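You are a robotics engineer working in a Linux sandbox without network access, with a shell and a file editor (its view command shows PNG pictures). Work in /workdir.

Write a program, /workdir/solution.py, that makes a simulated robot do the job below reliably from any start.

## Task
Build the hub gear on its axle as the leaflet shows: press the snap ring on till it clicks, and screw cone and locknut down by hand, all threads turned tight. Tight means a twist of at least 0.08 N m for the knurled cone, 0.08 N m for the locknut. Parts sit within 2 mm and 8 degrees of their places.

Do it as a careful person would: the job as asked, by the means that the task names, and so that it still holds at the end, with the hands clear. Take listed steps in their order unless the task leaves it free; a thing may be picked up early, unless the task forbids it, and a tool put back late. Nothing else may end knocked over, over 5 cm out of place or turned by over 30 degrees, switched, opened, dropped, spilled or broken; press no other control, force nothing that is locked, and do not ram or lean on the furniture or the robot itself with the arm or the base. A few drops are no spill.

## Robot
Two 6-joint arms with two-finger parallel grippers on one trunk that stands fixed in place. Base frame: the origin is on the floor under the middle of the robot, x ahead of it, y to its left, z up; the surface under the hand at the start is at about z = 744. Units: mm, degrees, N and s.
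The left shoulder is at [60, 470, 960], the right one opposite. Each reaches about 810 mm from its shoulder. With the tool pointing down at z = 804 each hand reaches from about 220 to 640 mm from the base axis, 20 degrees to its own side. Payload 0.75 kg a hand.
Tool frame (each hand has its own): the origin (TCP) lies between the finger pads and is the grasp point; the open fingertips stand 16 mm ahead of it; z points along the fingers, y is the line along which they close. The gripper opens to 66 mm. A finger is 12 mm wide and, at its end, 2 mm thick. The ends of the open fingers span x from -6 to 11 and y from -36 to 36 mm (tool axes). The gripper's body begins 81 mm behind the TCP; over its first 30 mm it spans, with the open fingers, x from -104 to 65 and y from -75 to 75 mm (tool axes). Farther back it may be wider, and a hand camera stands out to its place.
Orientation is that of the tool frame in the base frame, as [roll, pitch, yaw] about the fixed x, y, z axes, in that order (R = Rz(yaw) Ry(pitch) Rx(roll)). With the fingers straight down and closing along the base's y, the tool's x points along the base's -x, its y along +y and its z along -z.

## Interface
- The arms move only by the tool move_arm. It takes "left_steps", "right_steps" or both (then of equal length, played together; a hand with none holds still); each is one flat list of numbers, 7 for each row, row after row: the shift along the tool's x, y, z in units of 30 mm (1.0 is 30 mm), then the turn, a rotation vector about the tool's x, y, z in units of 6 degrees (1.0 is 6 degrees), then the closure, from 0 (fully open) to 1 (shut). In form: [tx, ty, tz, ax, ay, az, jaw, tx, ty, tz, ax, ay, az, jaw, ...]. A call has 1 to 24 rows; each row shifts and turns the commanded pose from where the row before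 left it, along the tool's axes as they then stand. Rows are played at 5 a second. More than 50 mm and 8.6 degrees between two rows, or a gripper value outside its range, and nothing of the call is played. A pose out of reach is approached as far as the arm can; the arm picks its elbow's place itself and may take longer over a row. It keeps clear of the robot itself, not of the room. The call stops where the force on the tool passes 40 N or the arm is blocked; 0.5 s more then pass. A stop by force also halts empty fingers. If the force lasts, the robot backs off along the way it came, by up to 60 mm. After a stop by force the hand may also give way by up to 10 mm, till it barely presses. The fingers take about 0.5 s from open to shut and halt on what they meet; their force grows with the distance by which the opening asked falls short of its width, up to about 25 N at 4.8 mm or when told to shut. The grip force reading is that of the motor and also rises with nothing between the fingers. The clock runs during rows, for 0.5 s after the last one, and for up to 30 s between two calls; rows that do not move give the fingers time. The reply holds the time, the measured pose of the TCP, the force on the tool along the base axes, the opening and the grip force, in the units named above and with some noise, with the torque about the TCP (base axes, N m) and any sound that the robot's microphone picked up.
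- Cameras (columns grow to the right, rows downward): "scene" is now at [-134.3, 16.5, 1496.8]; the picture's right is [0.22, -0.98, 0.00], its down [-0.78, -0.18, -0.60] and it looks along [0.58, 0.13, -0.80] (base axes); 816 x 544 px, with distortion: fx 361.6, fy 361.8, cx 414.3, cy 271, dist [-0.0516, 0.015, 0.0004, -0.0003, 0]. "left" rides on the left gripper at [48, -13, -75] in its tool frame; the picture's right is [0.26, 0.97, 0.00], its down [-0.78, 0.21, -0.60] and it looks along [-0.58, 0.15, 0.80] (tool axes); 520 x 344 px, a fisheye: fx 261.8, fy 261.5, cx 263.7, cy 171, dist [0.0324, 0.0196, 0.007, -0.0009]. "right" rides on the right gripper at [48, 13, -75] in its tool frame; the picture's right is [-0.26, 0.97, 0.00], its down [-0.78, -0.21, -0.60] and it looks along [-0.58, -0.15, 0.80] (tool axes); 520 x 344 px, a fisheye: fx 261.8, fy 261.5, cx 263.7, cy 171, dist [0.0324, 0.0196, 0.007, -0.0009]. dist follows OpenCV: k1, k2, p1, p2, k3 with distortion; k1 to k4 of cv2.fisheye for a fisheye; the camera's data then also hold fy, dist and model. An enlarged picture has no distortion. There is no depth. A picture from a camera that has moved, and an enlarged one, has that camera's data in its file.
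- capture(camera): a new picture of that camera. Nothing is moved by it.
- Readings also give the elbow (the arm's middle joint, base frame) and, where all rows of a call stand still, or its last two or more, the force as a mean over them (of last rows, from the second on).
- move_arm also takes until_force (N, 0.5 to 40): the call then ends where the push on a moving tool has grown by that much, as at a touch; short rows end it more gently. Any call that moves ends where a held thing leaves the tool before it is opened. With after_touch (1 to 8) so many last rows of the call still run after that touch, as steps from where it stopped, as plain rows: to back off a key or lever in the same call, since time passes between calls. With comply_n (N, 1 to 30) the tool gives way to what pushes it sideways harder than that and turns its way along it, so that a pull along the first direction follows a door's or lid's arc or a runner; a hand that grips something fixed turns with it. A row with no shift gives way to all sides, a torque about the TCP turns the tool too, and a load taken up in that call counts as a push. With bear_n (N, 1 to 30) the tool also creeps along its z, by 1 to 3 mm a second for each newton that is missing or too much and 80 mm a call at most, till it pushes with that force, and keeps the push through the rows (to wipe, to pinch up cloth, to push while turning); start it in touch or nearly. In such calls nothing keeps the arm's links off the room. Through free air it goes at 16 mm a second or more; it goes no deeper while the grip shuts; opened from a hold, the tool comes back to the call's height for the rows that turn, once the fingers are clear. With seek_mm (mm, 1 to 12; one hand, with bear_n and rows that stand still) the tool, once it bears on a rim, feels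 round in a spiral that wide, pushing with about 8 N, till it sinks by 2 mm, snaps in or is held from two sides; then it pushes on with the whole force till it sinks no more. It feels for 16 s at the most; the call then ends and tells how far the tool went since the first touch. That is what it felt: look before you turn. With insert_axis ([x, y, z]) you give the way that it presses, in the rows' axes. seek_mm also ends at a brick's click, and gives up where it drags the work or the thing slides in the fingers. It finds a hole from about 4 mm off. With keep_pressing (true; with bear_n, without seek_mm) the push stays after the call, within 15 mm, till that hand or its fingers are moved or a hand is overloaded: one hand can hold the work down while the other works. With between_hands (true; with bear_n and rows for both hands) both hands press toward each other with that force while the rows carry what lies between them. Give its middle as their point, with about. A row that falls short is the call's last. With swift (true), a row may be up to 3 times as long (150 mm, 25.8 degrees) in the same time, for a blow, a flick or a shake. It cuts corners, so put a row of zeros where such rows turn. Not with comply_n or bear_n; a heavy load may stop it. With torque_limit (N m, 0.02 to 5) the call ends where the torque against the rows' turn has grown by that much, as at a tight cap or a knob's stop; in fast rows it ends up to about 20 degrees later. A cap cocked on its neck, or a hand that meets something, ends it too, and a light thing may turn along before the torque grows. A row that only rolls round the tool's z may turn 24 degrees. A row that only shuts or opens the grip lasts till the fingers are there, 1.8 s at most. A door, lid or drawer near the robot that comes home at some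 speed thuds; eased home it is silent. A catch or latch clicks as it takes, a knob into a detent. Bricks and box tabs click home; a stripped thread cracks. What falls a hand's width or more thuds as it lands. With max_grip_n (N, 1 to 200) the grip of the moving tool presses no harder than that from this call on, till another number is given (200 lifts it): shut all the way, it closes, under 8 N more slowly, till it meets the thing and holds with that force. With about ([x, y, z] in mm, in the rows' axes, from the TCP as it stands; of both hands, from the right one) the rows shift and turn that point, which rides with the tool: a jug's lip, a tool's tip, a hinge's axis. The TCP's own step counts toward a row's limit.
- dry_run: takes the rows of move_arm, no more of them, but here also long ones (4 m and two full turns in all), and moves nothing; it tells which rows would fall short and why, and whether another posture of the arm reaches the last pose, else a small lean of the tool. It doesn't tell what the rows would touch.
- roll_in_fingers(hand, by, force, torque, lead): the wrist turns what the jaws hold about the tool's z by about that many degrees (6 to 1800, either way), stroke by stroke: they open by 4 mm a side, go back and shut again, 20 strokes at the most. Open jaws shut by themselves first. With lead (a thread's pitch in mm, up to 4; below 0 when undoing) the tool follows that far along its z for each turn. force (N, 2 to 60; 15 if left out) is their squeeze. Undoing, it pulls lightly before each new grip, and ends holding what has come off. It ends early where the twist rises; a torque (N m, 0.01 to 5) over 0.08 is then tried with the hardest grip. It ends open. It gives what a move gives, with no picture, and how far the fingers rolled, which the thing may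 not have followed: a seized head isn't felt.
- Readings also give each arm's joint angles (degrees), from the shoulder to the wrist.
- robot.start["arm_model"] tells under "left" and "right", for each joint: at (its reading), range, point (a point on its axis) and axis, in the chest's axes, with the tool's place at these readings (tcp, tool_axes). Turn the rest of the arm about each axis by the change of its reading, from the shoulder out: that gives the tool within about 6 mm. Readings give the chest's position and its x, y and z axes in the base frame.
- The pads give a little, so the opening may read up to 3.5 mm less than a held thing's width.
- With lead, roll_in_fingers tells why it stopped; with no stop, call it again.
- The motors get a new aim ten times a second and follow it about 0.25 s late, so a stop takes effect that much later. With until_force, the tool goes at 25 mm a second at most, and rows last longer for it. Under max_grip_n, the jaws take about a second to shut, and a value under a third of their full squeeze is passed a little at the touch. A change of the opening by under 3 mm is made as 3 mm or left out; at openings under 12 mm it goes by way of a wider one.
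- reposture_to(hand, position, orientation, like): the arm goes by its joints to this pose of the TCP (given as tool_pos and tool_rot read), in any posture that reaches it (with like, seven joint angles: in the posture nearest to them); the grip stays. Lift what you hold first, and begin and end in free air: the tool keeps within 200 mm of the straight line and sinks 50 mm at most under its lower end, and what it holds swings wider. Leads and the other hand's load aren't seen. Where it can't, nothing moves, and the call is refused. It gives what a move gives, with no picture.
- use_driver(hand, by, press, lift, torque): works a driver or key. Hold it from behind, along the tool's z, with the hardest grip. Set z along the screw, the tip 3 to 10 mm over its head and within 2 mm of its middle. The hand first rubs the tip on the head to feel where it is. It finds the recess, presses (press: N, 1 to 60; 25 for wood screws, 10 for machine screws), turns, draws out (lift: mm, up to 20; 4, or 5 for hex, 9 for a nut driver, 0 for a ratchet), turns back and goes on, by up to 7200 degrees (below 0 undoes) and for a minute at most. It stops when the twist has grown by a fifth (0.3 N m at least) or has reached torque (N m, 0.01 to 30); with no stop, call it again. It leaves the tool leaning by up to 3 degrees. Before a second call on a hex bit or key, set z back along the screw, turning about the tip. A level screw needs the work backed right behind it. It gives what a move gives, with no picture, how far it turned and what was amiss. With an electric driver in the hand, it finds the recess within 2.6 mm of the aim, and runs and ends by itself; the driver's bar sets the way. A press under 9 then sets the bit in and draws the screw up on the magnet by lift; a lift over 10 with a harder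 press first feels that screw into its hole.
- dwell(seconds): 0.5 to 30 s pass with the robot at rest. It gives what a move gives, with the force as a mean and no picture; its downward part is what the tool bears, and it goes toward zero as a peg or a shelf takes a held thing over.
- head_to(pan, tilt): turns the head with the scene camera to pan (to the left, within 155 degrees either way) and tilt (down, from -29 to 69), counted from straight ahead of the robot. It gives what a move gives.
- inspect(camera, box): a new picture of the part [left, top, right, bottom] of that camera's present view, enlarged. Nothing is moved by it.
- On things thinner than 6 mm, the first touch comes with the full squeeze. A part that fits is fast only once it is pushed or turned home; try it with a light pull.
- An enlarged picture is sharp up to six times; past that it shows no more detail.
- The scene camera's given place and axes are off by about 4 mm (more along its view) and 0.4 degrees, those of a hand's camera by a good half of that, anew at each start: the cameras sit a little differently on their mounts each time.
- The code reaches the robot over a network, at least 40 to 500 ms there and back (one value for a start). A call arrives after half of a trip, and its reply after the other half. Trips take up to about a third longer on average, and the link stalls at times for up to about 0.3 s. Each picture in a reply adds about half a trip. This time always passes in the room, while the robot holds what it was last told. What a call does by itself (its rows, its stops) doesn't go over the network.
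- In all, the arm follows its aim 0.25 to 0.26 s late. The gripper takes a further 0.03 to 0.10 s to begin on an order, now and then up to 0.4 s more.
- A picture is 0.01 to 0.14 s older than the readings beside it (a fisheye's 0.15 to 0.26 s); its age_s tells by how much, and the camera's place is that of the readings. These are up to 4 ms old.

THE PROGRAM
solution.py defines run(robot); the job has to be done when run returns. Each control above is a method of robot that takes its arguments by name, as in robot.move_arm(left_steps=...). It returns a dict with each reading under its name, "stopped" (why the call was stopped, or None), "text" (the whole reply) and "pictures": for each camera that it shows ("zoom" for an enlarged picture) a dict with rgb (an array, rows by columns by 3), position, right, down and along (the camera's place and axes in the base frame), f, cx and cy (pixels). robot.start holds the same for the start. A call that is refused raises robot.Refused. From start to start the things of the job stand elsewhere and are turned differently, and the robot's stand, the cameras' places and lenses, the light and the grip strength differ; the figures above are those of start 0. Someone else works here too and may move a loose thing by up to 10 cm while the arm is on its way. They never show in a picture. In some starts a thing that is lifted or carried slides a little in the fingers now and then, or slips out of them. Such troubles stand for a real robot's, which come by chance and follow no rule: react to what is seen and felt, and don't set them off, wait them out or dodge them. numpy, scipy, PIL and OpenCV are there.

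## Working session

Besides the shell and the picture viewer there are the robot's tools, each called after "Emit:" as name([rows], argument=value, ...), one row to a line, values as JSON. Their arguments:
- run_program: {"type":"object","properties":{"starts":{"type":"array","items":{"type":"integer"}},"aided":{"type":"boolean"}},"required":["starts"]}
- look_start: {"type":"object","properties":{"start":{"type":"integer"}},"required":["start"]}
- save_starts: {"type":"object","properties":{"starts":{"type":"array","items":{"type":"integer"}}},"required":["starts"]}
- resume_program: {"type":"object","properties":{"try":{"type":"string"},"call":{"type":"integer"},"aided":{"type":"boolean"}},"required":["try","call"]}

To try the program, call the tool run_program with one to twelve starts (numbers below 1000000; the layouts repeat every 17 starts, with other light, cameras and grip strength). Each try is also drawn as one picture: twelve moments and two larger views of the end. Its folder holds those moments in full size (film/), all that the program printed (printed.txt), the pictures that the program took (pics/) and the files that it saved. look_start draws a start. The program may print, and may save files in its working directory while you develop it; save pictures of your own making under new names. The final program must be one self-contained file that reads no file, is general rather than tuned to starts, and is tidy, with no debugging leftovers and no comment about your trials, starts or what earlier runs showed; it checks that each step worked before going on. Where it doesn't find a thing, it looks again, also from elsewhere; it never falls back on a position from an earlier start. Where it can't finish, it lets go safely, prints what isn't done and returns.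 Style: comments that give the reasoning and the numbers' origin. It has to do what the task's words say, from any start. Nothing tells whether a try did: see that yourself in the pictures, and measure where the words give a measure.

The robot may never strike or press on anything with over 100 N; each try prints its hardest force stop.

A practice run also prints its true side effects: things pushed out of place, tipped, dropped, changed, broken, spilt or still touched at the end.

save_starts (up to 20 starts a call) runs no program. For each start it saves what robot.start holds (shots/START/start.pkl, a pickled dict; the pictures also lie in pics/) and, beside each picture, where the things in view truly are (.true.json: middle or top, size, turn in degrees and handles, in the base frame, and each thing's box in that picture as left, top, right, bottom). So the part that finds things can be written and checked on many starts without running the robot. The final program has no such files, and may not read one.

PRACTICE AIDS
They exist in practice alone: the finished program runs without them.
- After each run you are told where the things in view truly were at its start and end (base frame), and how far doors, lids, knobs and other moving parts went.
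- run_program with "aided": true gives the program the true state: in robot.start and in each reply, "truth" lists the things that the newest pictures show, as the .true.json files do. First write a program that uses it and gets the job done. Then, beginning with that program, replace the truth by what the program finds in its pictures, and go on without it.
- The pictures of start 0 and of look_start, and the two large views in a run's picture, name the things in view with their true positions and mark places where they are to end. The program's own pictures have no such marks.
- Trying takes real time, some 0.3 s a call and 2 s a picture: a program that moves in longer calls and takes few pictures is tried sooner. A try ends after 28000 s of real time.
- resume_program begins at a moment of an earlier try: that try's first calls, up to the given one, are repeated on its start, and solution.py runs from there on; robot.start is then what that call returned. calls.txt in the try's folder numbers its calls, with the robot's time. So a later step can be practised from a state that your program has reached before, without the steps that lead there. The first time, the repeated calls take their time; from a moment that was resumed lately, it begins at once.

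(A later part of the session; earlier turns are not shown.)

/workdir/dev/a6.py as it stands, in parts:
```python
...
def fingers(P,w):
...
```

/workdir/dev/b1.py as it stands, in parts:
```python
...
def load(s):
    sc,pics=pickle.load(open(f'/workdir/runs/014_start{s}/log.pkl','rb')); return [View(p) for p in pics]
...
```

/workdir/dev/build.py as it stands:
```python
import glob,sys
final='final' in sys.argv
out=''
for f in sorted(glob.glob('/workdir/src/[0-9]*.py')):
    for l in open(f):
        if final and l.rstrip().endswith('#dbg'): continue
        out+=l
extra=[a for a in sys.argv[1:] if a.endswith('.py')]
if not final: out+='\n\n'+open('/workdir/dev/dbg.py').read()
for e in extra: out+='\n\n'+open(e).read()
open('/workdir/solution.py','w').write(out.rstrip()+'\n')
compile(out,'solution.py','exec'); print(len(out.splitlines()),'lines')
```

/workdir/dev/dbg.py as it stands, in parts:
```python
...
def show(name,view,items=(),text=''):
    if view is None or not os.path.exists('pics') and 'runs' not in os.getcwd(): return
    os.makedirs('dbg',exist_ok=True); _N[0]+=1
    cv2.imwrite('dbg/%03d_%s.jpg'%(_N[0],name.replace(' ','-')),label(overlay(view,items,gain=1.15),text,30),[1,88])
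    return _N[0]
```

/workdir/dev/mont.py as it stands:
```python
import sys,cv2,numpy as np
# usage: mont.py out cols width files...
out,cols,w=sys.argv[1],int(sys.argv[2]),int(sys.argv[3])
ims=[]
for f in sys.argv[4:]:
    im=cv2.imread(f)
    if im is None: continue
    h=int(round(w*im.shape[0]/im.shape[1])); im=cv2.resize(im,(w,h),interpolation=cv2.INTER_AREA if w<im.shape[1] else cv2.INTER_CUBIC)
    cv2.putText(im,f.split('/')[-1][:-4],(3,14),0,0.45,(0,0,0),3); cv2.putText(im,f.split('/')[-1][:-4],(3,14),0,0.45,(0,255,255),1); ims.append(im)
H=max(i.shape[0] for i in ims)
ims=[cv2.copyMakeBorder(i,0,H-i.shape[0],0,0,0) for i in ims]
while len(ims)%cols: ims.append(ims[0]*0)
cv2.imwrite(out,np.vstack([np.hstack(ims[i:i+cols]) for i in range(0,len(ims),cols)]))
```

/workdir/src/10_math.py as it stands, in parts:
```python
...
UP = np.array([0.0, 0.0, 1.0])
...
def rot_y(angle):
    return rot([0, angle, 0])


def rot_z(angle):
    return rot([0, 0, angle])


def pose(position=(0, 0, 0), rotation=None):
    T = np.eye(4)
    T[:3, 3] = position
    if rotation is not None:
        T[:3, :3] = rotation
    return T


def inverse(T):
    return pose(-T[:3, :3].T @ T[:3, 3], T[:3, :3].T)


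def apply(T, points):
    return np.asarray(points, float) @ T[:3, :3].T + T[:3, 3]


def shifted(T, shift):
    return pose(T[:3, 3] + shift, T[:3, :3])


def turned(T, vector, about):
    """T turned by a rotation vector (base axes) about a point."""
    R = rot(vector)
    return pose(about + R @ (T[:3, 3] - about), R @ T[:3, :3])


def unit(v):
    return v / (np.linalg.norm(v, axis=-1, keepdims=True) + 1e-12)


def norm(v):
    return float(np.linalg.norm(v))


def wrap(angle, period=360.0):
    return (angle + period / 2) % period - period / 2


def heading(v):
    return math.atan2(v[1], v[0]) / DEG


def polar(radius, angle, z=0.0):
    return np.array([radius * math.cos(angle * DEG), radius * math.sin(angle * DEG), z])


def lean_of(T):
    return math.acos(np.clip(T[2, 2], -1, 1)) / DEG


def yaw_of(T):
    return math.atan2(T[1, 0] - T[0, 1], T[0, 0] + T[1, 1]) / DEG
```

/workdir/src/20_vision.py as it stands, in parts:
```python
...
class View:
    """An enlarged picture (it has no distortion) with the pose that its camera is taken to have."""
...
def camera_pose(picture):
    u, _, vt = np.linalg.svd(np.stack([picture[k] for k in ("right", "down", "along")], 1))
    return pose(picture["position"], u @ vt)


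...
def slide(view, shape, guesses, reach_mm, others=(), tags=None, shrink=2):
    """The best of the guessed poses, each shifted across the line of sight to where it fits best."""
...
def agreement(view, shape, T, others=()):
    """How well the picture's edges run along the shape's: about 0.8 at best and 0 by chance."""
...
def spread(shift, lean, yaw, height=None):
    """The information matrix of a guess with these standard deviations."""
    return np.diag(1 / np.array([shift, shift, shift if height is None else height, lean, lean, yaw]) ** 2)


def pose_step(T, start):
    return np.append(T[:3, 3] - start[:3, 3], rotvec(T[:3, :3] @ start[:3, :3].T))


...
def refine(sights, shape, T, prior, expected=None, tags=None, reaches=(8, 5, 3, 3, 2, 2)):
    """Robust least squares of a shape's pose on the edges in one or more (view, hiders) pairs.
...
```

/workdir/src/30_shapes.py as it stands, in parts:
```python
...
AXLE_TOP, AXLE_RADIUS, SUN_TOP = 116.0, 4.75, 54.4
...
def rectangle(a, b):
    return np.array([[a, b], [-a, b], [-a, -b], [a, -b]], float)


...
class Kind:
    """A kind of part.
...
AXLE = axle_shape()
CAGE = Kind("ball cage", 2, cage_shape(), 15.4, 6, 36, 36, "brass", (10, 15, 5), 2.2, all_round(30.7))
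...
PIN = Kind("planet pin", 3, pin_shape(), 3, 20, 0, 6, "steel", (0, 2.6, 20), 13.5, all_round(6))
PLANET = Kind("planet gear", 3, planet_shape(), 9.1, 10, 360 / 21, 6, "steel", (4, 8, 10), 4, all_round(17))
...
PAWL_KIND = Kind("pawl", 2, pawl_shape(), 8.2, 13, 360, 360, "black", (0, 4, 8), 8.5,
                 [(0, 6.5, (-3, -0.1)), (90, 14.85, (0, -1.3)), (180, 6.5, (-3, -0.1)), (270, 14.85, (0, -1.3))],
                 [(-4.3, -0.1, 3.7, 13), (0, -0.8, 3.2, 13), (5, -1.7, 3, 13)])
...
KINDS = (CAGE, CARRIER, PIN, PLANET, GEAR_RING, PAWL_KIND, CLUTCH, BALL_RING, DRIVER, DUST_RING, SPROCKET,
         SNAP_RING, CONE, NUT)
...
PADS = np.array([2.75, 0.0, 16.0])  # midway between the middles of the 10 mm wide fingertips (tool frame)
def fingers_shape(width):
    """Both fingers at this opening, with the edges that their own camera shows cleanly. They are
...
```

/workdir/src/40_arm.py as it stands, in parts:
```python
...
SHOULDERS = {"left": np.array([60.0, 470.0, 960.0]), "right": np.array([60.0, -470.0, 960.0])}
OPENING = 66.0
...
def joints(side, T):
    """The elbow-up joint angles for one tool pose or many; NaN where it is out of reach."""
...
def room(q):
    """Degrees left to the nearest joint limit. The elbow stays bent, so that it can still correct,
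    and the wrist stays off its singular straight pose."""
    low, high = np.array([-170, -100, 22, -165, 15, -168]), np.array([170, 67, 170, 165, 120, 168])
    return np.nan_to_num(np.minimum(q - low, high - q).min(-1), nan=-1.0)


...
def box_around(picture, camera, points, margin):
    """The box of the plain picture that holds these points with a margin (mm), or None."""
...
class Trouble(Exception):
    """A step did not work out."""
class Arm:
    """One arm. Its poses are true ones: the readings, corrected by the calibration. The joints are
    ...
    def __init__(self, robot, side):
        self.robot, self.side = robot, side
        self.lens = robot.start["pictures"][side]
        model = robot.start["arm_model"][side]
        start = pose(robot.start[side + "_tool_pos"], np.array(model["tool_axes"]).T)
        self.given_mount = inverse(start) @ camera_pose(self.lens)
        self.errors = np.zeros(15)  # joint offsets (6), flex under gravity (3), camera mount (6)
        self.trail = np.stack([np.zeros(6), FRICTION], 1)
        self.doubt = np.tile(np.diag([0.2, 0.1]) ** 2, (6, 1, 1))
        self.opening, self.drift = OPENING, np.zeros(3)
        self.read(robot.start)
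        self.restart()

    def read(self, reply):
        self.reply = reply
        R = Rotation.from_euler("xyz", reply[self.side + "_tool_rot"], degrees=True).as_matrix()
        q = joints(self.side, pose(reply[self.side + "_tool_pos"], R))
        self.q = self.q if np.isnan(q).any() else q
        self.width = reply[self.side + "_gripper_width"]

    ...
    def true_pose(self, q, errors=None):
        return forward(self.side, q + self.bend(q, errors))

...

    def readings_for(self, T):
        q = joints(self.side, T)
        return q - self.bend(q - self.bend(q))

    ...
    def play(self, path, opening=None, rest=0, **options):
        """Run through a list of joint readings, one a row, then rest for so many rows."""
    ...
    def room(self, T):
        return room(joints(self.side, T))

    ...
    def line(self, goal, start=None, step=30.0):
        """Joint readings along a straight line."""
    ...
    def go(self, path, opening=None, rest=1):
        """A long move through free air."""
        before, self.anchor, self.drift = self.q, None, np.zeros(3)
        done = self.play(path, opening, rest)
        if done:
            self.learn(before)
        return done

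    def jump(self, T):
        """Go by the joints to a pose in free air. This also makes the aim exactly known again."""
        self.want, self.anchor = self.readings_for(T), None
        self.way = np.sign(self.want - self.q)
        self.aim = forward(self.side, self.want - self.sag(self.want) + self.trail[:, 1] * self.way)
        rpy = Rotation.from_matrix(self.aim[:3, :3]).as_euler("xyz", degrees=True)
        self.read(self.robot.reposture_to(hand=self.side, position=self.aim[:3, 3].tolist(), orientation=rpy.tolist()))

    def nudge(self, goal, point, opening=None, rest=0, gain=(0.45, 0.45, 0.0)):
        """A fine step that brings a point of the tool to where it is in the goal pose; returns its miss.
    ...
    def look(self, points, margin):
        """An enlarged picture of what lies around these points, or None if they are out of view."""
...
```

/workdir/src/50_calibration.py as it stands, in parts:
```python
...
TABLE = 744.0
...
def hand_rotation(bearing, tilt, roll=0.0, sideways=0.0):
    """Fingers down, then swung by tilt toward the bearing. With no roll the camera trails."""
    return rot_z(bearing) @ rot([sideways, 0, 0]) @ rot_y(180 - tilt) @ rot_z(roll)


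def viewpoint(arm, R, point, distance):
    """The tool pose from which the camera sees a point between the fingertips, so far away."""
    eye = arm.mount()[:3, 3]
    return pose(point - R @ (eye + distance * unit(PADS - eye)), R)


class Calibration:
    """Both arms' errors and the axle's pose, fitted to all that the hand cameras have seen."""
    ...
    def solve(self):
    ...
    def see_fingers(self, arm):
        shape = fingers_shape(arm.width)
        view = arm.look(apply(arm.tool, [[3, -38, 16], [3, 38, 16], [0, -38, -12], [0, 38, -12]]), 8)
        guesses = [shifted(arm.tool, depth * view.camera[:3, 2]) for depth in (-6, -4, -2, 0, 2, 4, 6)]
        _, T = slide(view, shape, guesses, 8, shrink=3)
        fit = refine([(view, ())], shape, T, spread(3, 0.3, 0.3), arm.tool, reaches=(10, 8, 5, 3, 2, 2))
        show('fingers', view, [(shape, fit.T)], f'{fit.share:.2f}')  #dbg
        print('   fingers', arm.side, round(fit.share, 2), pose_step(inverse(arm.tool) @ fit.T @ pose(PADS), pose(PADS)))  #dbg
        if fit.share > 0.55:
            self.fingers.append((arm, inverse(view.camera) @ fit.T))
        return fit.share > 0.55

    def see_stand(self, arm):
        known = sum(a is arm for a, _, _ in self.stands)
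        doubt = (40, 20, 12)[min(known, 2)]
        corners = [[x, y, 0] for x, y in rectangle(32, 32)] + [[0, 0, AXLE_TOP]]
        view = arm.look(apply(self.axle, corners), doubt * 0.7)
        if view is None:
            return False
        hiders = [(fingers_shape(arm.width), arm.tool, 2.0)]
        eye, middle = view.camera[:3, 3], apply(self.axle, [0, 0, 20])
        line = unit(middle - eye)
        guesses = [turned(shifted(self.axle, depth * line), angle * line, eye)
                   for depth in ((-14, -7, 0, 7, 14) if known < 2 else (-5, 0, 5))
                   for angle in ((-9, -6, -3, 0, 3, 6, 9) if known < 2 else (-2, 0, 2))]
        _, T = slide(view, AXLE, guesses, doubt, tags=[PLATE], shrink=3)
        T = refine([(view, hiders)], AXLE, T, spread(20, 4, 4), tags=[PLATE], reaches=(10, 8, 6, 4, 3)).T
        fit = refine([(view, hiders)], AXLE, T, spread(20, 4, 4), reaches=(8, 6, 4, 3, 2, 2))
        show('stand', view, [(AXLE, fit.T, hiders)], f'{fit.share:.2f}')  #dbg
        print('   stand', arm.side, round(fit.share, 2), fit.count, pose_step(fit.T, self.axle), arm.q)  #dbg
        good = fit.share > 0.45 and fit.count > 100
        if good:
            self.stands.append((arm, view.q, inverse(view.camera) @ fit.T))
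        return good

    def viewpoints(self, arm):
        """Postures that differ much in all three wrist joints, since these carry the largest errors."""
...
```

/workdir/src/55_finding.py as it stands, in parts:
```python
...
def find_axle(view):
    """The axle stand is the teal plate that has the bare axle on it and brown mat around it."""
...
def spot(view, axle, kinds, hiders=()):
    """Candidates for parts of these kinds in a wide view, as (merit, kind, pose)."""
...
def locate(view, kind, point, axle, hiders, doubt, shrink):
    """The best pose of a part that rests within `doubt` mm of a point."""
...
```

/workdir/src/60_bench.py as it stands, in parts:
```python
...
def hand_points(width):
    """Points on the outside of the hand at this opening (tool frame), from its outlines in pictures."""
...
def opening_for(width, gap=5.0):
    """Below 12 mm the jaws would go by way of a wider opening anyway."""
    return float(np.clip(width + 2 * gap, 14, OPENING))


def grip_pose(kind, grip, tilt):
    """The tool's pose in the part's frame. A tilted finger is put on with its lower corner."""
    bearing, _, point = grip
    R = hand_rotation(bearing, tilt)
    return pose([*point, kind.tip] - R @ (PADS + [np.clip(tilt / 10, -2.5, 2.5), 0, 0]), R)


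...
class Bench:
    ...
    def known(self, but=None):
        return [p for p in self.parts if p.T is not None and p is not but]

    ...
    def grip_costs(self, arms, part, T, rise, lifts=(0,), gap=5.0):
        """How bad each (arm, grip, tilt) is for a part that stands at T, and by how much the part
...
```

```bash
cd /workdir; cat > src/70_survey.py <<'E'
# ---------------------------------------------------------------------------------------------
# Moving about and keeping track of the parts.
# ---------------------------------------------------------------------------------------------

CRUISE = TABLE + AXLE_TOP + 22  # nothing that the hand has or holds travels lower than this


class Cell:
    """The robot at the bench: it travels, looks, and knows where the parts are."""

    def __init__(self, robot):
        self.robot = robot
        self.arms = [Arm(robot, side) for side in SHOULDERS]
        self.bench = self.scene = self.scene_fix = None

    def start(self):
        for arm in self.arms:
            arm.jump(arm.rest_pose)
        calibration = Calibration(self.arms, self.seek_axle())
        for arm in self.arms:
            self.bench = Bench(calibration.axle)
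            seen = 0
            for k, T in enumerate(calibration.viewpoints(arm)):
                self.travel(arm, T, rest=4)
                if sum(a is arm for a, _ in calibration.fingers) < 1 + (k > 2):
                    calibration.see_fingers(arm)
                seen += calibration.see_stand(arm)
                calibration.solve()
                if seen == 7:
                    break
            if seen < 4:
                raise Trouble(f"the {arm.side} hand's camera does not make out the axle stand")
            print(arm.side, arm.errors, calibration.axle[:3, 3], np.abs(calibration.left).max())  #dbg
            self.park(arm)
        self.bench = Bench(calibration.axle)
        self.survey()

    def face(self, point):
        way = point - self.robot.start["pictures"]["scene"]["position"]
        reply = self.robot.head_to(pan=heading(way), tilt=min(69, heading([norm(way[:2]), -way[2]])))
        self.scene = reply["pictures"].get("scene") or self.robot.capture(camera="scene")["pictures"]["scene"]
        self.scene_fix = np.eye(4)

    def scene_view(self, points):
        box = box_around(self.scene, self.scene_fix @ camera_pose(self.scene), points, 2)
        picture = self.robot.inspect(camera="scene", box=box)["pictures"]["zoom"]
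        return View(picture, self.scene_fix @ camera_pose(picture))

    def seek_axle(self):
        """Look over all of the bench that the arms can reach, the middle first."""
        for y in (0, 300, -300):
            self.face(np.array([450, y, TABLE]))
            axle = find_axle(self.scene_view([[450 + a, y + b, TABLE] for a, b in rectangle(260, 310)]))
            if axle is not None:
                self.face(axle[:3, 3])
                return axle
        raise Trouble("the axle stand was not found")

    def raised(self, arm, T):
        """The pose over T at cruising height. Where that is too far off, the hand leans outward."""
        points = hand_points(OPENING)
        if arm.part is not None:
            kind = arm.part.kind
            points = np.vstack([points, apply(arm.held, [polar(kind.radius, a) for a in range(0, 360, 45)])])
        out = unit((T[:3, 3] - SHOULDERS[arm.side]) * [1, 1, 0])
        for lean in range(0, 60, 3):
            high = turned(T, lean * np.cross(out, UP), apply(T, PADS))
            high = shifted(high, max(0, CRUISE - apply(high, points)[:, 2].min()) * UP)
            if joints(arm.side, high)[2] > 20:
                return high
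        raise Trouble("a pose is out of reach")

    def travel(self, arm, goal, opening=None, rest=2):
        """Up to cruising height, across by the joints, and straight down."""
        first, last = self.raised(arm, arm.wanted), self.raised(arm, goal)
        path = arm.line(first)
        start, end = path[-1], arm.readings_for(last)
        count = int(max((np.abs(end - start) / [4, 4, 4, 8, 8, 8]).max(), norm(last[:3, 3] - first[:3, 3]) / 35)) + 1
        for k in range(1, count + 1):
            path.append(arm.readings_for(self.raised(arm, arm.true_pose(start + (end - start) * k / count))))
        # The arm cuts corners, so it pauses before it goes down.
        if not arm.go(path + [end] + arm.line(goal, last, 20), opening, rest):
            raise Trouble(f"the {arm.side} arm was stopped on its way")

    def park(self, arm):
        if norm(arm.tool[:3, 3] - arm.rest_pose[:3, 3]) > 30:
            self.travel(arm, arm.rest_pose, rest=0)

    def take(self, arm):
        """Clear the space for this arm."""
        for other in self.arms:
            if other is not arm:
                self.park(other)

    def note(self, found):
        """Give the best of the candidates to the parts whose places are not known."""
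        for merit, kind, T in sorted(found, key=lambda f: -f[0]):
            lost = [p for p in self.bench.parts if p.kind is kind and p.T is None]
            middle = apply(T, [0, 0, kind.height / 2])
            taken = any(norm((apply(p.T, [0, 0, p.kind.height / 2]) - middle)[:2]) < 0.8 * (p.kind.radius + kind.radius)
                        for p in self.bench.known())
            on_stand = np.abs(apply(inverse(self.bench.axle), middle)[:2]).max() < 32
            if lost and merit > (0.93 if kind is PIN else 0.78) and not taken and not on_stand:
                lost[0].T = T
                print(f'   found {kind.name} {merit:.2f}', apply(inverse(self.bench.axle), T[:3, 3]), round(yaw_of(T)), round(lean_of(T)))  #dbg

    def missing(self):
        return [kind for kind in KINDS if any(p.kind is kind and p.T is None for p in self.bench.parts)]

    def survey(self):
        """Find all loose parts anew: from the head, and with the hands where it sees not all."""
        bench = self.bench
        for arm in self.arms:
            self.park(arm)
        for part in bench.parts:
            part.T = part.T if part.built else None
        standing = [(AXLE, bench.axle, 1)] + [(p.kind.shape, p.T, 1) for p in bench.known()]
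        view = self.scene_view(apply(bench.axle, [[x, y, z] for x, y in rectangle(50, 50) for z in (0, 110)]))
        _, T = slide(view, AXLE, [bench.axle], 25, standing[1:], shrink=1)
        T = refine([(view, standing[1:])], AXLE, T, spread(8, 0.3, 0.6, 5), bench.axle, reaches=(3, 2, 2)).T
        self.scene_fix = bench.axle @ inverse(T) @ self.scene_fix
        found = []
        for x, y in rectangle(85, 105):
            view = self.scene_view(apply(bench.axle, [[x - 20 + a, y + b, 5] for a, b in rectangle(122, 142)]))
            found += spot(view, bench.axle, self.missing(), standing)
        self.note(found)
        for x, y in [(x, y) for x in (-150, -20, 100) for y in (0, 130, -130)]:
            if not self.missing():
                break
            point = apply(bench.axle, [x, y, 0])
            arm = min(self.arms, key=lambda a: norm(point - SHOULDERS[a.side]))
            self.take(arm)
            bearing = heading(point - SHOULDERS[arm.side])
            poses = (viewpoint(arm, hand_rotation(bearing, tilt), point, 250) for tilt in range(-20, 45, 5))
            self.travel(arm, next(T for T in poses if arm.room(T) > 2), OPENING)
            view = arm.look([point + polar(105, a) for a in range(0, 360, 45)], 1)
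            self.note(spot(view, bench.axle, self.missing(), standing + [arm.fingers(2)]))
            show('search', view, [(p.kind.shape, p.T) for p in bench.known()])  #dbg
        print('   missing', [k.name for k in self.missing()])  #dbg


E
cat > src/80_handling.py <<'E'
# ---------------------------------------------------------------------------------------------
# Picking parts up and putting them in their places.
# ---------------------------------------------------------------------------------------------

class Seat:
    """Where a part belongs: its pose in the frame of its host (None: the axle), the height at which
    it first meets something to slide onto, and from how high it may be let go."""

    def __init__(self, kind, host, local, mouth, drop):
        self.kind, self.host, self.local, self.mouth, self.drop = kind, host, local, mouth, drop


class Plan:
    def __init__(self, cost, arm, part, grip, tilt, seat=None, turn=0.0, lift=0.0):
        self.cost, self.arm, self.part, self.grip, self.tilt = cost, arm, part, grip, tilt
        self.seat, self.turn, self.lift = seat, turn, lift

    @property
    def tool(self):
        return self.part.T @ grip_pose(self.part.kind, self.grip, self.tilt)


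class Fitter(Cell):
    def seat_pose(self, seat):
        return (self.bench.axle if seat.host is None else seat.host.T) @ seat.local

    def plan(self, part, seat, only=None):
        """The best way to take a part straight to a seat."""
        kind = part.kind
        pick, _ = self.bench.grip_costs(self.arms, part, part.T, 40)
        lifts = np.linspace(0, seat.drop, int(seat.drop / 2) + 2)
        place, lift = self.bench.grip_costs(self.arms, part, self.seat_pose(seat), seat.mouth + 12, lifts, 3)
        if only is not None:
            pick = pick + [[[0.6 * (arm is not only.arm) + 0.3 * (grip is not only.grip) + 0.3 * (tilt != only.tilt)
                             for tilt in TILTS] for grip in kind.grips] for arm in self.arms]
        if kind is PAWL_KIND:
            place[:, ::2] = np.inf
        best = Plan(np.inf, None, part, None, None)
        for turn in range(0, 360, kind.turn):
            shift = round(turn / 360 * len(kind.grips))
            total = pick + np.roll(place, -shift, 1)
            a, g, t = np.unravel_index(total.argmin(), total.shape)
            if total[a, g, t] < best.cost:
                best = Plan(total[a, g, t], self.arms[a], part, kind.grips[g], TILTS[t], seat, turn,
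                            lift[(g + shift) % len(kind.grips), t])
        return best

    def sight(self, arm, kind, T, margin, but):
        """A close-up of a thing with what may hide it."""
        middle = apply(T, [0, 0, kind.height / 2])
        view = arm.look(middle, math.hypot(kind.radius, kind.height / 2) + margin)
        if view is None:
            raise Trouble(f"the {kind.name} is out of the camera's view")
        hiders = self.bench.hiders(view, middle, kind.radius, but) + [arm.fingers(1.0)]
        if arm.part is not None and arm.part is not but:
            hiders.append((arm.part.kind.shape, arm.tool @ arm.held, 0.7))
        return view, hiders

    def pick(self, plan):
        arm, part, kind = plan.arm, plan.part, plan.part.kind
        self.take(arm)
        self.travel(arm, shifted(plan.tool, 40 * UP), OPENING)
        far = self.sight(arm, kind, part.T, 14, part)
        part.T = locate(far[0], kind, part.T[:3, 3], self.bench.axle, far[1], 8, 3)
        loose = spread(3, 3, 6, 0.7 + lean_of(part.T) / 10)
        fit = refine([far], kind.shape, part.T, loose, reaches=(6, 4, 3, 2))
        part.T, score = fit.T, agreement(far[0], kind.shape, fit.T, far[1])
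        show('far ' + kind.name, far[0], [(kind.shape, part.T, far[1])], f'{fit.share:.2f} {score:.2f}')  #dbg
        if score < 0.4:
            raise Trouble(f"the {kind.name} is not where it was")
        plan = self.plan(part, plan.seat, plan)
        print(f'  pick {kind.name} {plan.arm.side} cost {plan.cost:.1f} b {plan.grip[0]:.0f} tilt {plan.tilt} turn {plan.turn} lift {plan.lift:.1f} score {score:.2f}', part.T[:3, 3], round(lean_of(part.T)))  #dbg
        if plan.arm is not arm or norm(pose_step(plan.tool, arm.wanted)[3:]) > 25:
            return self.pick(plan)
        arm.go(arm.line(shifted(plan.tool, (kind.height - kind.tip + 9) * UP), step=15), rest=2)
        near = self.sight(arm, kind, part.T, 5, part)
        _, T = slide(near[0], kind.shape, [part.T], 3, near[1], shrink=2)
        T = refine([near], kind.shape, T, loose, part.T, reaches=(6, 4, 3)).T
        fit = refine([far, near], kind.shape, T, loose, part.T, reaches=(6, 4, 3, 2))
        show('near ' + kind.name, near[0], [(kind.shape, fit.T, near[1])], f'{fit.share:.2f}')  #dbg
        print('    near', pose_step(fit.T, part.T), f'{fit.share:.2f}', np.sqrt(np.diag(fit.cov)))  #dbg
        part.T = fit.T
        arm.opening = opening_for(plan.grip[1])
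        short = self.lower(arm, plan.tool, PADS)
        arm.play([], 0, rest=1)
        held = inverse(arm.tool) @ part.T
        print(f'    shut: short {short:.1f} width {arm.width} of {plan.grip[1]}', arm.reply[arm.side + '_finger_force'], pose_step(arm.tool, plan.tool))  #dbg
        arm.part, arm.held, part.T = part, held, None
        arm.held[1, 3] -= apply(held, [*plan.grip[2], kind.tip])[1]
        arm.go(arm.line(shifted(arm.wanted, 25 * UP), step=8))
        self.see_held(arm)
        return plan

    def see_held(self, arm):
        kind, before = arm.part.kind, arm.held
        view, hiders = self.sight(arm, kind, arm.tool @ arm.held, 5, arm.part)
        expected = arm.tool @ arm.held
        _, T = slide(view, kind.shape, [expected], 4, hiders, shrink=3)
        fit = refine([(view, hiders)], kind.shape, T, spread(1.0, 2, 4), expected, reaches=(10, 7, 5, 3, 2, 2))
        arm.held = inverse(arm.tool) @ fit.T
        score = agreement(view, kind.shape, fit.T, hiders)
        show('held ' + kind.name, view, [(kind.shape, fit.T, hiders)], f'{fit.share:.2f} {score:.2f}')  #dbg
        print('    held', pose_step(arm.held, before), f'{fit.share:.2f} {score:.2f} w {arm.width}', np.sqrt(np.diag(fit.cov)))  #dbg
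        if score < 0.3:
            raise Trouble(f"the {kind.name} is not in the hand")

    def lower(self, arm, goal, point, beyond=0.0, lag=3.0):
        """Bring a point of the tool straight down to where it is in the goal pose, in steps that get
        short near the end. The soft arm falls behind where it meets something, and then it stops.
        Returns how far above the goal the point is."""
        height = (apply(arm.wanted, point) - apply(goal, point))[2]
        arm.anchor = None
        trace = []  #dbg
        while height > -beyond:
            height = max(-beyond, height - np.clip(height / 3, 2.0, 8.0))
            miss = arm.nudge(shifted(goal, height * UP), point, gain=(0.45, 0.45, 0.3 * (height > 3)))
            trace.append((height, *miss))  #dbg
            if miss[2] > lag:
                break
        print(np.array(trace).T.round(1))  #dbg
        return (apply(arm.tool, point) - apply(goal, point))[2]

    def see_stand(self, arm):
        """The axle's pose as this arm, in its present posture, reckons it."""
        axle = self.bench.axle
        view = arm.look(apply(axle, [[x, y, 0] for x, y in rectangle(32, 32)] + [[0, 0, 90]]), 3)
        hiders = [(p.kind.shape, p.T, 0.7) for p in self.bench.known() if p.built] + [arm.fingers(1.5)]
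        if arm.part is not None:
            hiders.append((arm.part.kind.shape, arm.tool @ arm.held, 0.7))
        fit = refine([(view, hiders)], AXLE, axle, spread(0.8, 0.08, 0.3, 0.4), reaches=(6, 4, 3, 2))
        show('stand', view, [(AXLE, fit.T, hiders)], f'{fit.share:.2f}')  #dbg
        print('    stand', pose_step(fit.T, axle), f'{fit.share:.2f} {fit.count}')  #dbg
        return fit.T

    def see_built(self, arm, part, prior, fix=np.eye(4)):
        sight = self.sight(arm, part.kind, part.T, 4, part)
        _, T = slide(sight[0], part.kind.shape, [fix @ part.T], 2, sight[1], shrink=2)
        fit = refine([sight], part.kind.shape, T, prior, fix @ part.T, reaches=(10, 7, 5, 3, 2, 2))
        show('built ' + part.kind.name, sight[0], [(part.kind.shape, fit.T, sight[1])], f'{fit.share:.2f}')  #dbg
        print('    built', part.kind.name, pose_step(inverse(fix) @ fit.T, part.T), f'{fit.share:.2f}', np.sqrt(np.diag(fit.cov)))  #dbg
        part.T = inverse(fix) @ fit.T

    def place(self, plan):
        arm, part, seat, kind = plan.arm, plan.part, plan.seat, plan.part.kind

        def goal(fix=np.eye(4)):
            T = fix @ self.seat_pose(seat) @ pose(rotation=rot_z(plan.turn))
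            nominal = T @ grip_pose(kind, plan.grip, plan.tilt)
            if kind.period == 0 or kind is PLANET:
                T = T @ pose(rotation=rot_z(wrap(yaw_of(nominal @ arm.held) - yaw_of(T))))
            return T @ inverse(arm.held)

        self.travel(arm, shifted(goal(), (seat.mouth + 12) * UP))
        self.see_held(arm)
        fix = self.see_stand(arm) @ inverse(self.bench.axle)
        if seat.host is not None:
            self.see_built(arm, seat.host, spread(0.5, 0.3, 3, 0.3), fix)
        point = arm.held[:3, 3]
        short = self.lower(arm, shifted(goal(fix), (seat.mouth - 4) * UP), point)
        print(f'    mouth: short {short:.1f}')  #dbg
        if short < 2:
            short = self.lower(arm, shifted(goal(fix), plan.lift * UP), point, beyond=4)
            print(f'    seat: short {short:.1f}')  #dbg
        return short

    def release(self, plan):
        arm, part = plan.arm, plan.part
        self.see_held(arm)  #dbg
        part.T, part.built = arm.tool @ arm.held, True
        print('    at release', pose_step(part.T, self.seat_pose(plan.seat)), 'z', part.T[2, 3] - self.bench.axle[2, 3])  #dbg
        arm.play([], opening_for(plan.grip[1], 3), rest=1)
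        arm.part = None
        arm.go(arm.line(shifted(arm.wanted, 30 * UP), step=8), rest=2)
        self.see_built(arm, part, spread(1, 2, 5, 3))
        print('    after', pose_step(part.T, self.seat_pose(plan.seat)), 'z', part.T[2, 3] - self.bench.axle[2, 3])  #dbg


E
python3 - <<'E'
s=open('/workdir/src/40_arm.py').read()
s=s.replace('''        self.opening, self.drift = OPENING, np.zeros(3)
''','''        self.opening, self.drift = OPENING, np.zeros(3)
        self.part = self.held = None  # what it holds, and that thing's pose in the tool frame
        self.rest_pose = pose([300, 0.92 * SHOULDERS[side][1], 1010], rot_y(180))
''').replace('''    def readings_for(''','''    def fingers(self, grow):
        return fingers_shape(self.width), self.tool, grow

    def readings_for(''')
open('/workdir/src/40_arm.py','w').write(s)
s=open('/workdir/src/50_calibration.py').read()
s=s.replace("hiders = [(fingers_shape(arm.width), arm.tool, 2.0)]","hiders = [arm.fingers(2.0)]")
s=s.replace("""        print('   stand', arm.side, round(fit.share, 2), fit.count, pose_step(fit.T, self.axle), arm.q)  #dbg\n""","")
s=s.replace("""        print('   fingers', arm.side, round(fit.share, 2), pose_step(inverse(arm.tool) @ fit.T @ pose(PADS), pose(PADS)))  #dbg\n""","")
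open('/workdir/src/50_calibration.py','w').write(s)
s=open('/workdir/dev/dbg.py').read()
s+='''
class Counted:
    """wraps the robot: counts calls so that checkpoints know their call number"""
    def __init__(s,r,n=0): s._r=r; s.n=n; s.start=r.start; s.Refused=r.Refused
    def __getattr__(s,name):
        f=getattr(s._r,name)
        def g(**k):
            s.n+=1; return f(**k)
        return g
class _P(pickle.Pickler):
    def persistent_id(s,o):
        if isinstance(o,Counted): return ('robot',)
        if isinstance(o,Kind): return ('kind',o.name)
        if isinstance(o,type) and o.__name__ in globals() and globals()[o.__name__] is o and o.__module__==Kind.__module__: return ('class',o.__name__)
        if isinstance(o,tuple) and len(o)==3 and isinstance(o[2],tuple):
            for k in KINDS:
                for i,g in enumerate(k.grips):
                    if g is o: return ('grip',k.name,i)
def checkpoint(robot,obj,name):
    os.makedirs('ck',exist_ok=True)
    with open(f'ck/{name}.pkl','wb') as f: _P(f).dump((robot.n,robot.start['pictures'],obj))
    print(f'== checkpoint {name} call {robot.n}')
def restore(robot,path):
    class U(pickle.Unpickler):
        def persistent_load(s,p):
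            if p[0]=='robot': return robot
            if p[0]=='class': return globals()[p[1]]
            k=[k for k in KINDS if k.name==p[1]][0]
            return k if p[0]=='kind' else k.grips[p[2]]
    n,pics,obj=U(open(path,'rb')).load(); robot.n=n; robot.start=dict(robot.start,pictures=pics); return obj
'''
open('/workdir/dev/dbg.py','w').write(s)
E
cat > dev/x5.py <<'E'
def run(robot):
    robot=Counted(robot); t0=time.time()
    job=Fitter(robot); job.start(); checkpoint(robot,job,'start'); print('t',time.time()-t0)
    part=[p for p in job.bench.parts if p.kind is CAGE][0]
    seat=Seat(CAGE,None,pose([0,0,25.5],rot_z(-90)),AXLE_TOP-25.5,4)
    plan=job.pick(job.plan(part,seat)); checkpoint(robot,(job,plan),'picked'); print('t',time.time()-t0)
    job.place(plan); job.release(plan); checkpoint(robot,job,'cage'); print('t',time.time()-t0)
E
python3 dev/build.py dev/x5.py
```

```text
1566 lines
```

Emit:
run_program(starts=[0])

```text
start 0: the program ran to its end; ended at 137 s after 86 calls; force stops 0; side effects: none; picture: runs/015_start0/film.png
truly, at the start (base frame, mm): ball cage middle [253.0, 239.0, 747.0], turned -91.0 degrees; ball cage middle [238.0, 179.0, 747.0], turned -112.0 degrees; planet carrier middle [360.0, 188.0, 753.0], turned -90.0 degrees; planet pin middle [277.0, -48.0, 754.0], turned -105.0 degrees; planet gear middle [222.0, 102.0, 753.0], turned -90.0 degrees; planet pin middle [360.0, -78.0, 754.0], turned -37.0 degrees; planet gear middle [238.0, 68.0, 749.0], turned -84.0 degrees; planet pin middle [361.0, 133.0, 754.0], turned 157.0 degrees; planet gear middle [236.0, -52.0, 749.0], turned -104.0 degrees; gear ring middle [452.0, 230.0, 755.0], turned -98.0 degrees; pawl middle [327.0, 36.0, 750.0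], turned 143.0 degrees; pawl middle [331.0, -78.0, 750.0], turned -73.0 degrees; bronze clutch middle [286.0, 95.0, 752.0], turned -105.0 degrees; ball ring middle [477.0, 79.0, 753.0], turned -89.0 degrees; sprocket driver middle [369.0, -22.0, 755.0], turned -86.0 degrees; dust ring middle [442.0, -95.0, 753.0], turned -90.0 degrees
truly, at the end (base frame, mm): ball cage middle [382.0, 70.0, 776.0], turned -161.0 degrees; ball cage middle [238.0, 179.0, 747.0], turned -112.0 degrees; planet carrier middle [360.0, 188.0, 753.0], turned -90.0 degrees; planet pin middle [277.0, -48.0, 754.0], turned -105.0 degrees; planet gear middle [222.0, 102.0, 753.0], turned -90.0 degrees; planet pin middle [360.0, -78.0, 754.0], turned -37.0 degrees; planet gear middle [238.0, 68.0, 749.0], turned -84.0 degrees; planet pin middle [361.0, 133.0, 754.0], turned 157.0 degrees; planet gear middle [236.0, -52.0, 749.0], turned -104.0 degrees; gear ring middle [452.0, 230.0, 755.0], turned -98.0 degrees; pawl middle [327.0, 36.0, 750.0], turned 143.0 degrees; pawl middle [331.0, -78.0, 750.0], turned -73.0 degrees; bronze clutch middle [286.0, 95.0, 752.0], turned -105.0 degrees; ball ring middle [477.0, 79.0, 753.0], turned -89.0 degrees; sprocket driver middle [369.0, -22.0, 755.0], turned -86.0 degrees; dust ring middle [442.0, -95.0, 753.0], turned -90.0 degrees
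.23 -84.64   4.  ] 30 0
   found three-lug sprocket 1.20 [105.5  -69.72   9.75] -90 1
   found dust ring 1.20 [  59.45 -164.36    7.82] 0 1
   found gear ring 1.16 [ 69.19 159.64  -0.3 ] 82 0
   found pawl 1.13 [-55.21 -34.4   -0.03] 142 0
   found planet pin 1.11 [-21.38  62.45   0.  ] 0 0
   found ball ring 1.11 [94.22  9.4  -0.25] 0 0
   found sprocket driver 1.10 [-12.82 -91.67  -0.13] 34 0
   found pawl 1.08 [ -51.16 -146.97   -0.03] -73 0
   found planet pin 1.08 [ -22.66 -147.92    0.  ] 0 0
   found bronze clutch 1.05 [-96.59  25.87   2.06] 75 12
   found planet pin 1.02 [-105.51 -117.82   -0.01] 0 0
   found ball cage 0.99 [-129.52  167.73   -0.06] 17 1
   found ball cage 0.98 [-145.63  108.5     1.76] -3 3
   found planet gear 0.96 [-143.56   -2.25   -0.01] 2 0
   found planet gear 0.94 [-146.17 -121.12   -0.01] -1 0
   found planet gear 0.94 [-159.99   31.92    3.99] -4 0
   missing []
== checkpoint start call 46
t 60.20670437812805
  pick ball cage left cost 4.5 b 18 tilt 2 turn 36 lift 0.0 score 0.88 [255.17 238.59 744.78] 0
    near [ 0.01 -0.11  0.29 -0.16  0.2   0.08] 0.70 [0.03 0.03 0.07 0.14 0.15 0.06]
[[ 8.3  5.6  3.6  1.6 -0. ]
 [-0.9 -1.1 -0.  -0.   0.2]
 [ 0.5  0.6 -0.   0.2  0.2]
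 [-0.9 -0.5 -0.  -0.4 -0.5]]
    shut: short -0.5 width 29.4 of 30.7 24.4 [ 0.37  0.86 -0.77  0.19 -0.21 -0.06]
    held [-1.23  0.22  0.18  0.53 -0.24 -0.06] 0.87 0.82 w 29.4 [0.04 0.04 0.08 0.15 0.15 0.07]
== checkpoint picked call 58
t 67.78082942962646
    held [ 0.02  0.04  0.12 -0.03 -0.18 -0.  ] 0.79 0.80 w 29.4 [0.05 0.02 0.08 0.15 0.15 0.07]
    stand [ 0.05 -0.25  0.7   0.04  0.03  0.03] 0.92 383
[[10.1  6.7  4.5  2.5  0.5 -0. ]
 [ 0.1 -0.   0.7  0.6  0.5  0.3]
 [ 0.8  0.7  0.1  0.1  0.6  0.3]
 [-0.2 -0.6  0.1  0.2  0.2 -1.3]]
    mouth: short -1.3
[[78.7 70.7 62.7 54.7 46.7 38.7 30.7 22.7 15.1 10.1  6.7  4.5  2.5  0.5 -1.5]
 [ 0.6  0.3 -0.6 -0.1 -0.   0.2 -0.7 -0.2  0.8  0.9  0.4  0.7  0.5  0.5  0.8]
 [-0.3 -0.1  0.2 -0.3 -0.6 -0.8  0.4  0.  -0.1  0.4  0.2  0.2  0.5  0.5  0. ]
 [ 1.   1.5  0.5  0.7  0.3  0.1 -0.3 -0.9  1.3 -0.4  0.3 -0.1 -0.1  1.6  3.5]]
    seat: short 2.0
    held [ 0.1  -0.03 -0.17  0.09  0.37 -0.01] 0.86 0.77 w 29.4 [0.06 0.04 0.1  0.22 0.28 0.11]
    at release [ 0.11 -0.52  2.89  0.02  0.6  36.66] z 28.388474056495284
    built ball cage [ 0.1  -0.07  0.52  0.21 -0.31  0.13] 0.77 [0.06 0.03 0.1  0.23 0.28 0.09]
    after [ 0.21 -0.58  3.41  0.12  0.23 36.78] z 28.90990373600914
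== checkpoint cage call 86
t 78.73629975318909
```

```bash
cd /workdir; cat runs/015_start0/printed.txt; tail -3 runs/015_start0/calls.txt; ls runs/015_start0/dbg
```

```text
left [ 0.26 -0.45  0.1  -0.75 -0.67 -2.57  0.05  0.04 -0.05  0.02  1.34  0.19  0.17  0.06 -0.09] [384.57  69.66 745.73] 3.4414466154166803
right [-0.18  0.03  0.49 -0.57  0.35  0.08 -0.14 -0.31 -0.16 -1.85 -0.48  4.65  0.23  0.02  0.07] [384.3  69.6 746.1] 3.4057828677246107
   found knurled cone 1.29 [-93.98 -40.22   2.39] -1 10
   found planet carrier 1.24 [-22.3  117.54   3.65] 30 1
   found snap ring 1.22 [ -96.29 -159.59    9.65] 0 0
   found locknut 1.22 [-97.23 -84.64   4.  ] 30 0
   found three-lug sprocket 1.20 [105.5  -69.72   9.75] -90 1
   found dust ring 1.20 [  59.45 -164.36    7.82] 0 1
   found gear ring 1.16 [ 69.19 159.64  -0.3 ] 82 0
   found pawl 1.13 [-55.21 -34.4   -0.03] 142 0
   found planet pin 1.11 [-21.38  62.45   0.  ] 0 0
   found ball ring 1.11 [94.22  9.4  -0.25] 0 0
   found sprocket driver 1.10 [-12.82 -91.67  -0.13] 34 0
   found pawl 1.08 [ -51.16 -146.97   -0.03] -73 0
   found planet pin 1.08 [ -22.66 -147.92    0.  ] 0 0
   found bronze clutch 1.05 [-96.59  25.87   2.06] 75 12
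   found planet pin 1.02 [-105.51 -117.82   -0.01] 0 0
   found ball cage 0.99 [-129.52  167.73   -0.06] 17 1
   found ball cage 0.98 [-145.63  108.5     1.76] -3 3
   found planet gear 0.96 [-143.56   -2.25   -0.01] 2 0
   found planet gear 0.94 [-146.17 -121.12   -0.01] -1 0
   found planet gear 0.94 [-159.99   31.92    3.99] -4 0
   missing []
== checkpoint start call 46
t 60.20670437812805
  pick ball cage left cost 4.5 b 18 tilt 2 turn 36 lift 0.0 score 0.88 [255.17 238.59 744.78] 0
    near [ 0.01 -0.11  0.29 -0.16  0.2   0.08] 0.70 [0.03 0.03 0.07 0.14 0.15 0.06]
[[ 8.3  5.6  3.6  1.6 -0. ]
 [-0.9 -1.1 -0.  -0.   0.2]
 [ 0.5  0.6 -0.   0.2  0.2]
 [-0.9 -0.5 -0.  -0.4 -0.5]]
    shut: short -0.5 width 29.4 of 30.7 24.4 [ 0.37  0.86 -0.77  0.19 -0.21 -0.06]
    held [-1.23  0.22  0.18  0.53 -0.24 -0.06] 0.87 0.82 w 29.4 [0.04 0.04 0.08 0.15 0.15 0.07]
== checkpoint picked call 58
t 67.78082942962646
    held [ 0.02  0.04  0.12 -0.03 -0.18 -0.  ] 0.79 0.80 w 29.4 [0.05 0.02 0.08 0.15 0.15 0.07]
    stand [ 0.05 -0.25  0.7   0.04  0.03  0.03] 0.92 383
[[10.1  6.7  4.5  2.5  0.5 -0. ]
 [ 0.1 -0.   0.7  0.6  0.5  0.3]
 [ 0.8  0.7  0.1  0.1  0.6  0.3]
 [-0.2 -0.6  0.1  0.2  0.2 -1.3]]
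    mouth: short -1.3
[[78.7 70.7 62.7 54.7 46.7 38.7 30.7 22.7 15.1 10.1  6.7  4.5  2.5  0.5 -1.5]
 [ 0.6  0.3 -0.6 -0.1 -0.   0.2 -0.7 -0.2  0.8  0.9  0.4  0.7  0.5  0.5  0.8]
 [-0.3 -0.1  0.2 -0.3 -0.6 -0.8  0.4  0.  -0.1  0.4  0.2  0.2  0.5  0.5  0. ]
 [ 1.   1.5  0.5  0.7  0.3  0.1 -0.3 -0.9  1.3 -0.4  0.3 -0.1 -0.1  1.6  3.5]]
    seat: short 2.0
    held [ 0.1  -0.03 -0.17  0.09  0.37 -0.01] 0.86 0.77 w 29.4 [0.06 0.04 0.1  0.22 0.28 0.11]
    at release [ 0.11 -0.52  2.89  0.02  0.6  36.66] z 28.388474056495284
    built ball cage [ 0.1  -0.07  0.52  0.21 -0.31  0.13] 0.77 [0.06 0.03 0.1  0.23 0.28 0.09]
    after [ 0.21 -0.58  3.41  0.12  0.23 36.78] z 28.90990373600914
== checkpoint cage call 86
t 78.73629975318909
84 134.9 s move_arm
85 136.7 s move_arm
86 136.8 s inspect
001_fingers.jpg
002_stand.jpg
003_stand.jpg
004_stand.jpg
005_fingers.jpg
006_stand.jpg
007_stand.jpg
008_stand.jpg
009_stand.jpg
010_fingers.jpg
011_stand.jpg
012_stand.jpg
013_stand.jpg
014_fingers.jpg
015_stand.jpg
016_stand.jpg
017_stand.jpg
018_stand.jpg
019_far-ball-cage.jpg
020_near-ball-cage.jpg
021_held-ball-cage.jpg
022_held-ball-cage.jpg
023_stand.jpg
024_held-ball-cage.jpg
025_built-ball-cage.jpg
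```

```bash
cd /workdir; python3 dev/mont.py m0.png 3 520 runs/015_start0/dbg/0{19,20,21,23,24,25}*.jpg
```

```text
(no output)
```

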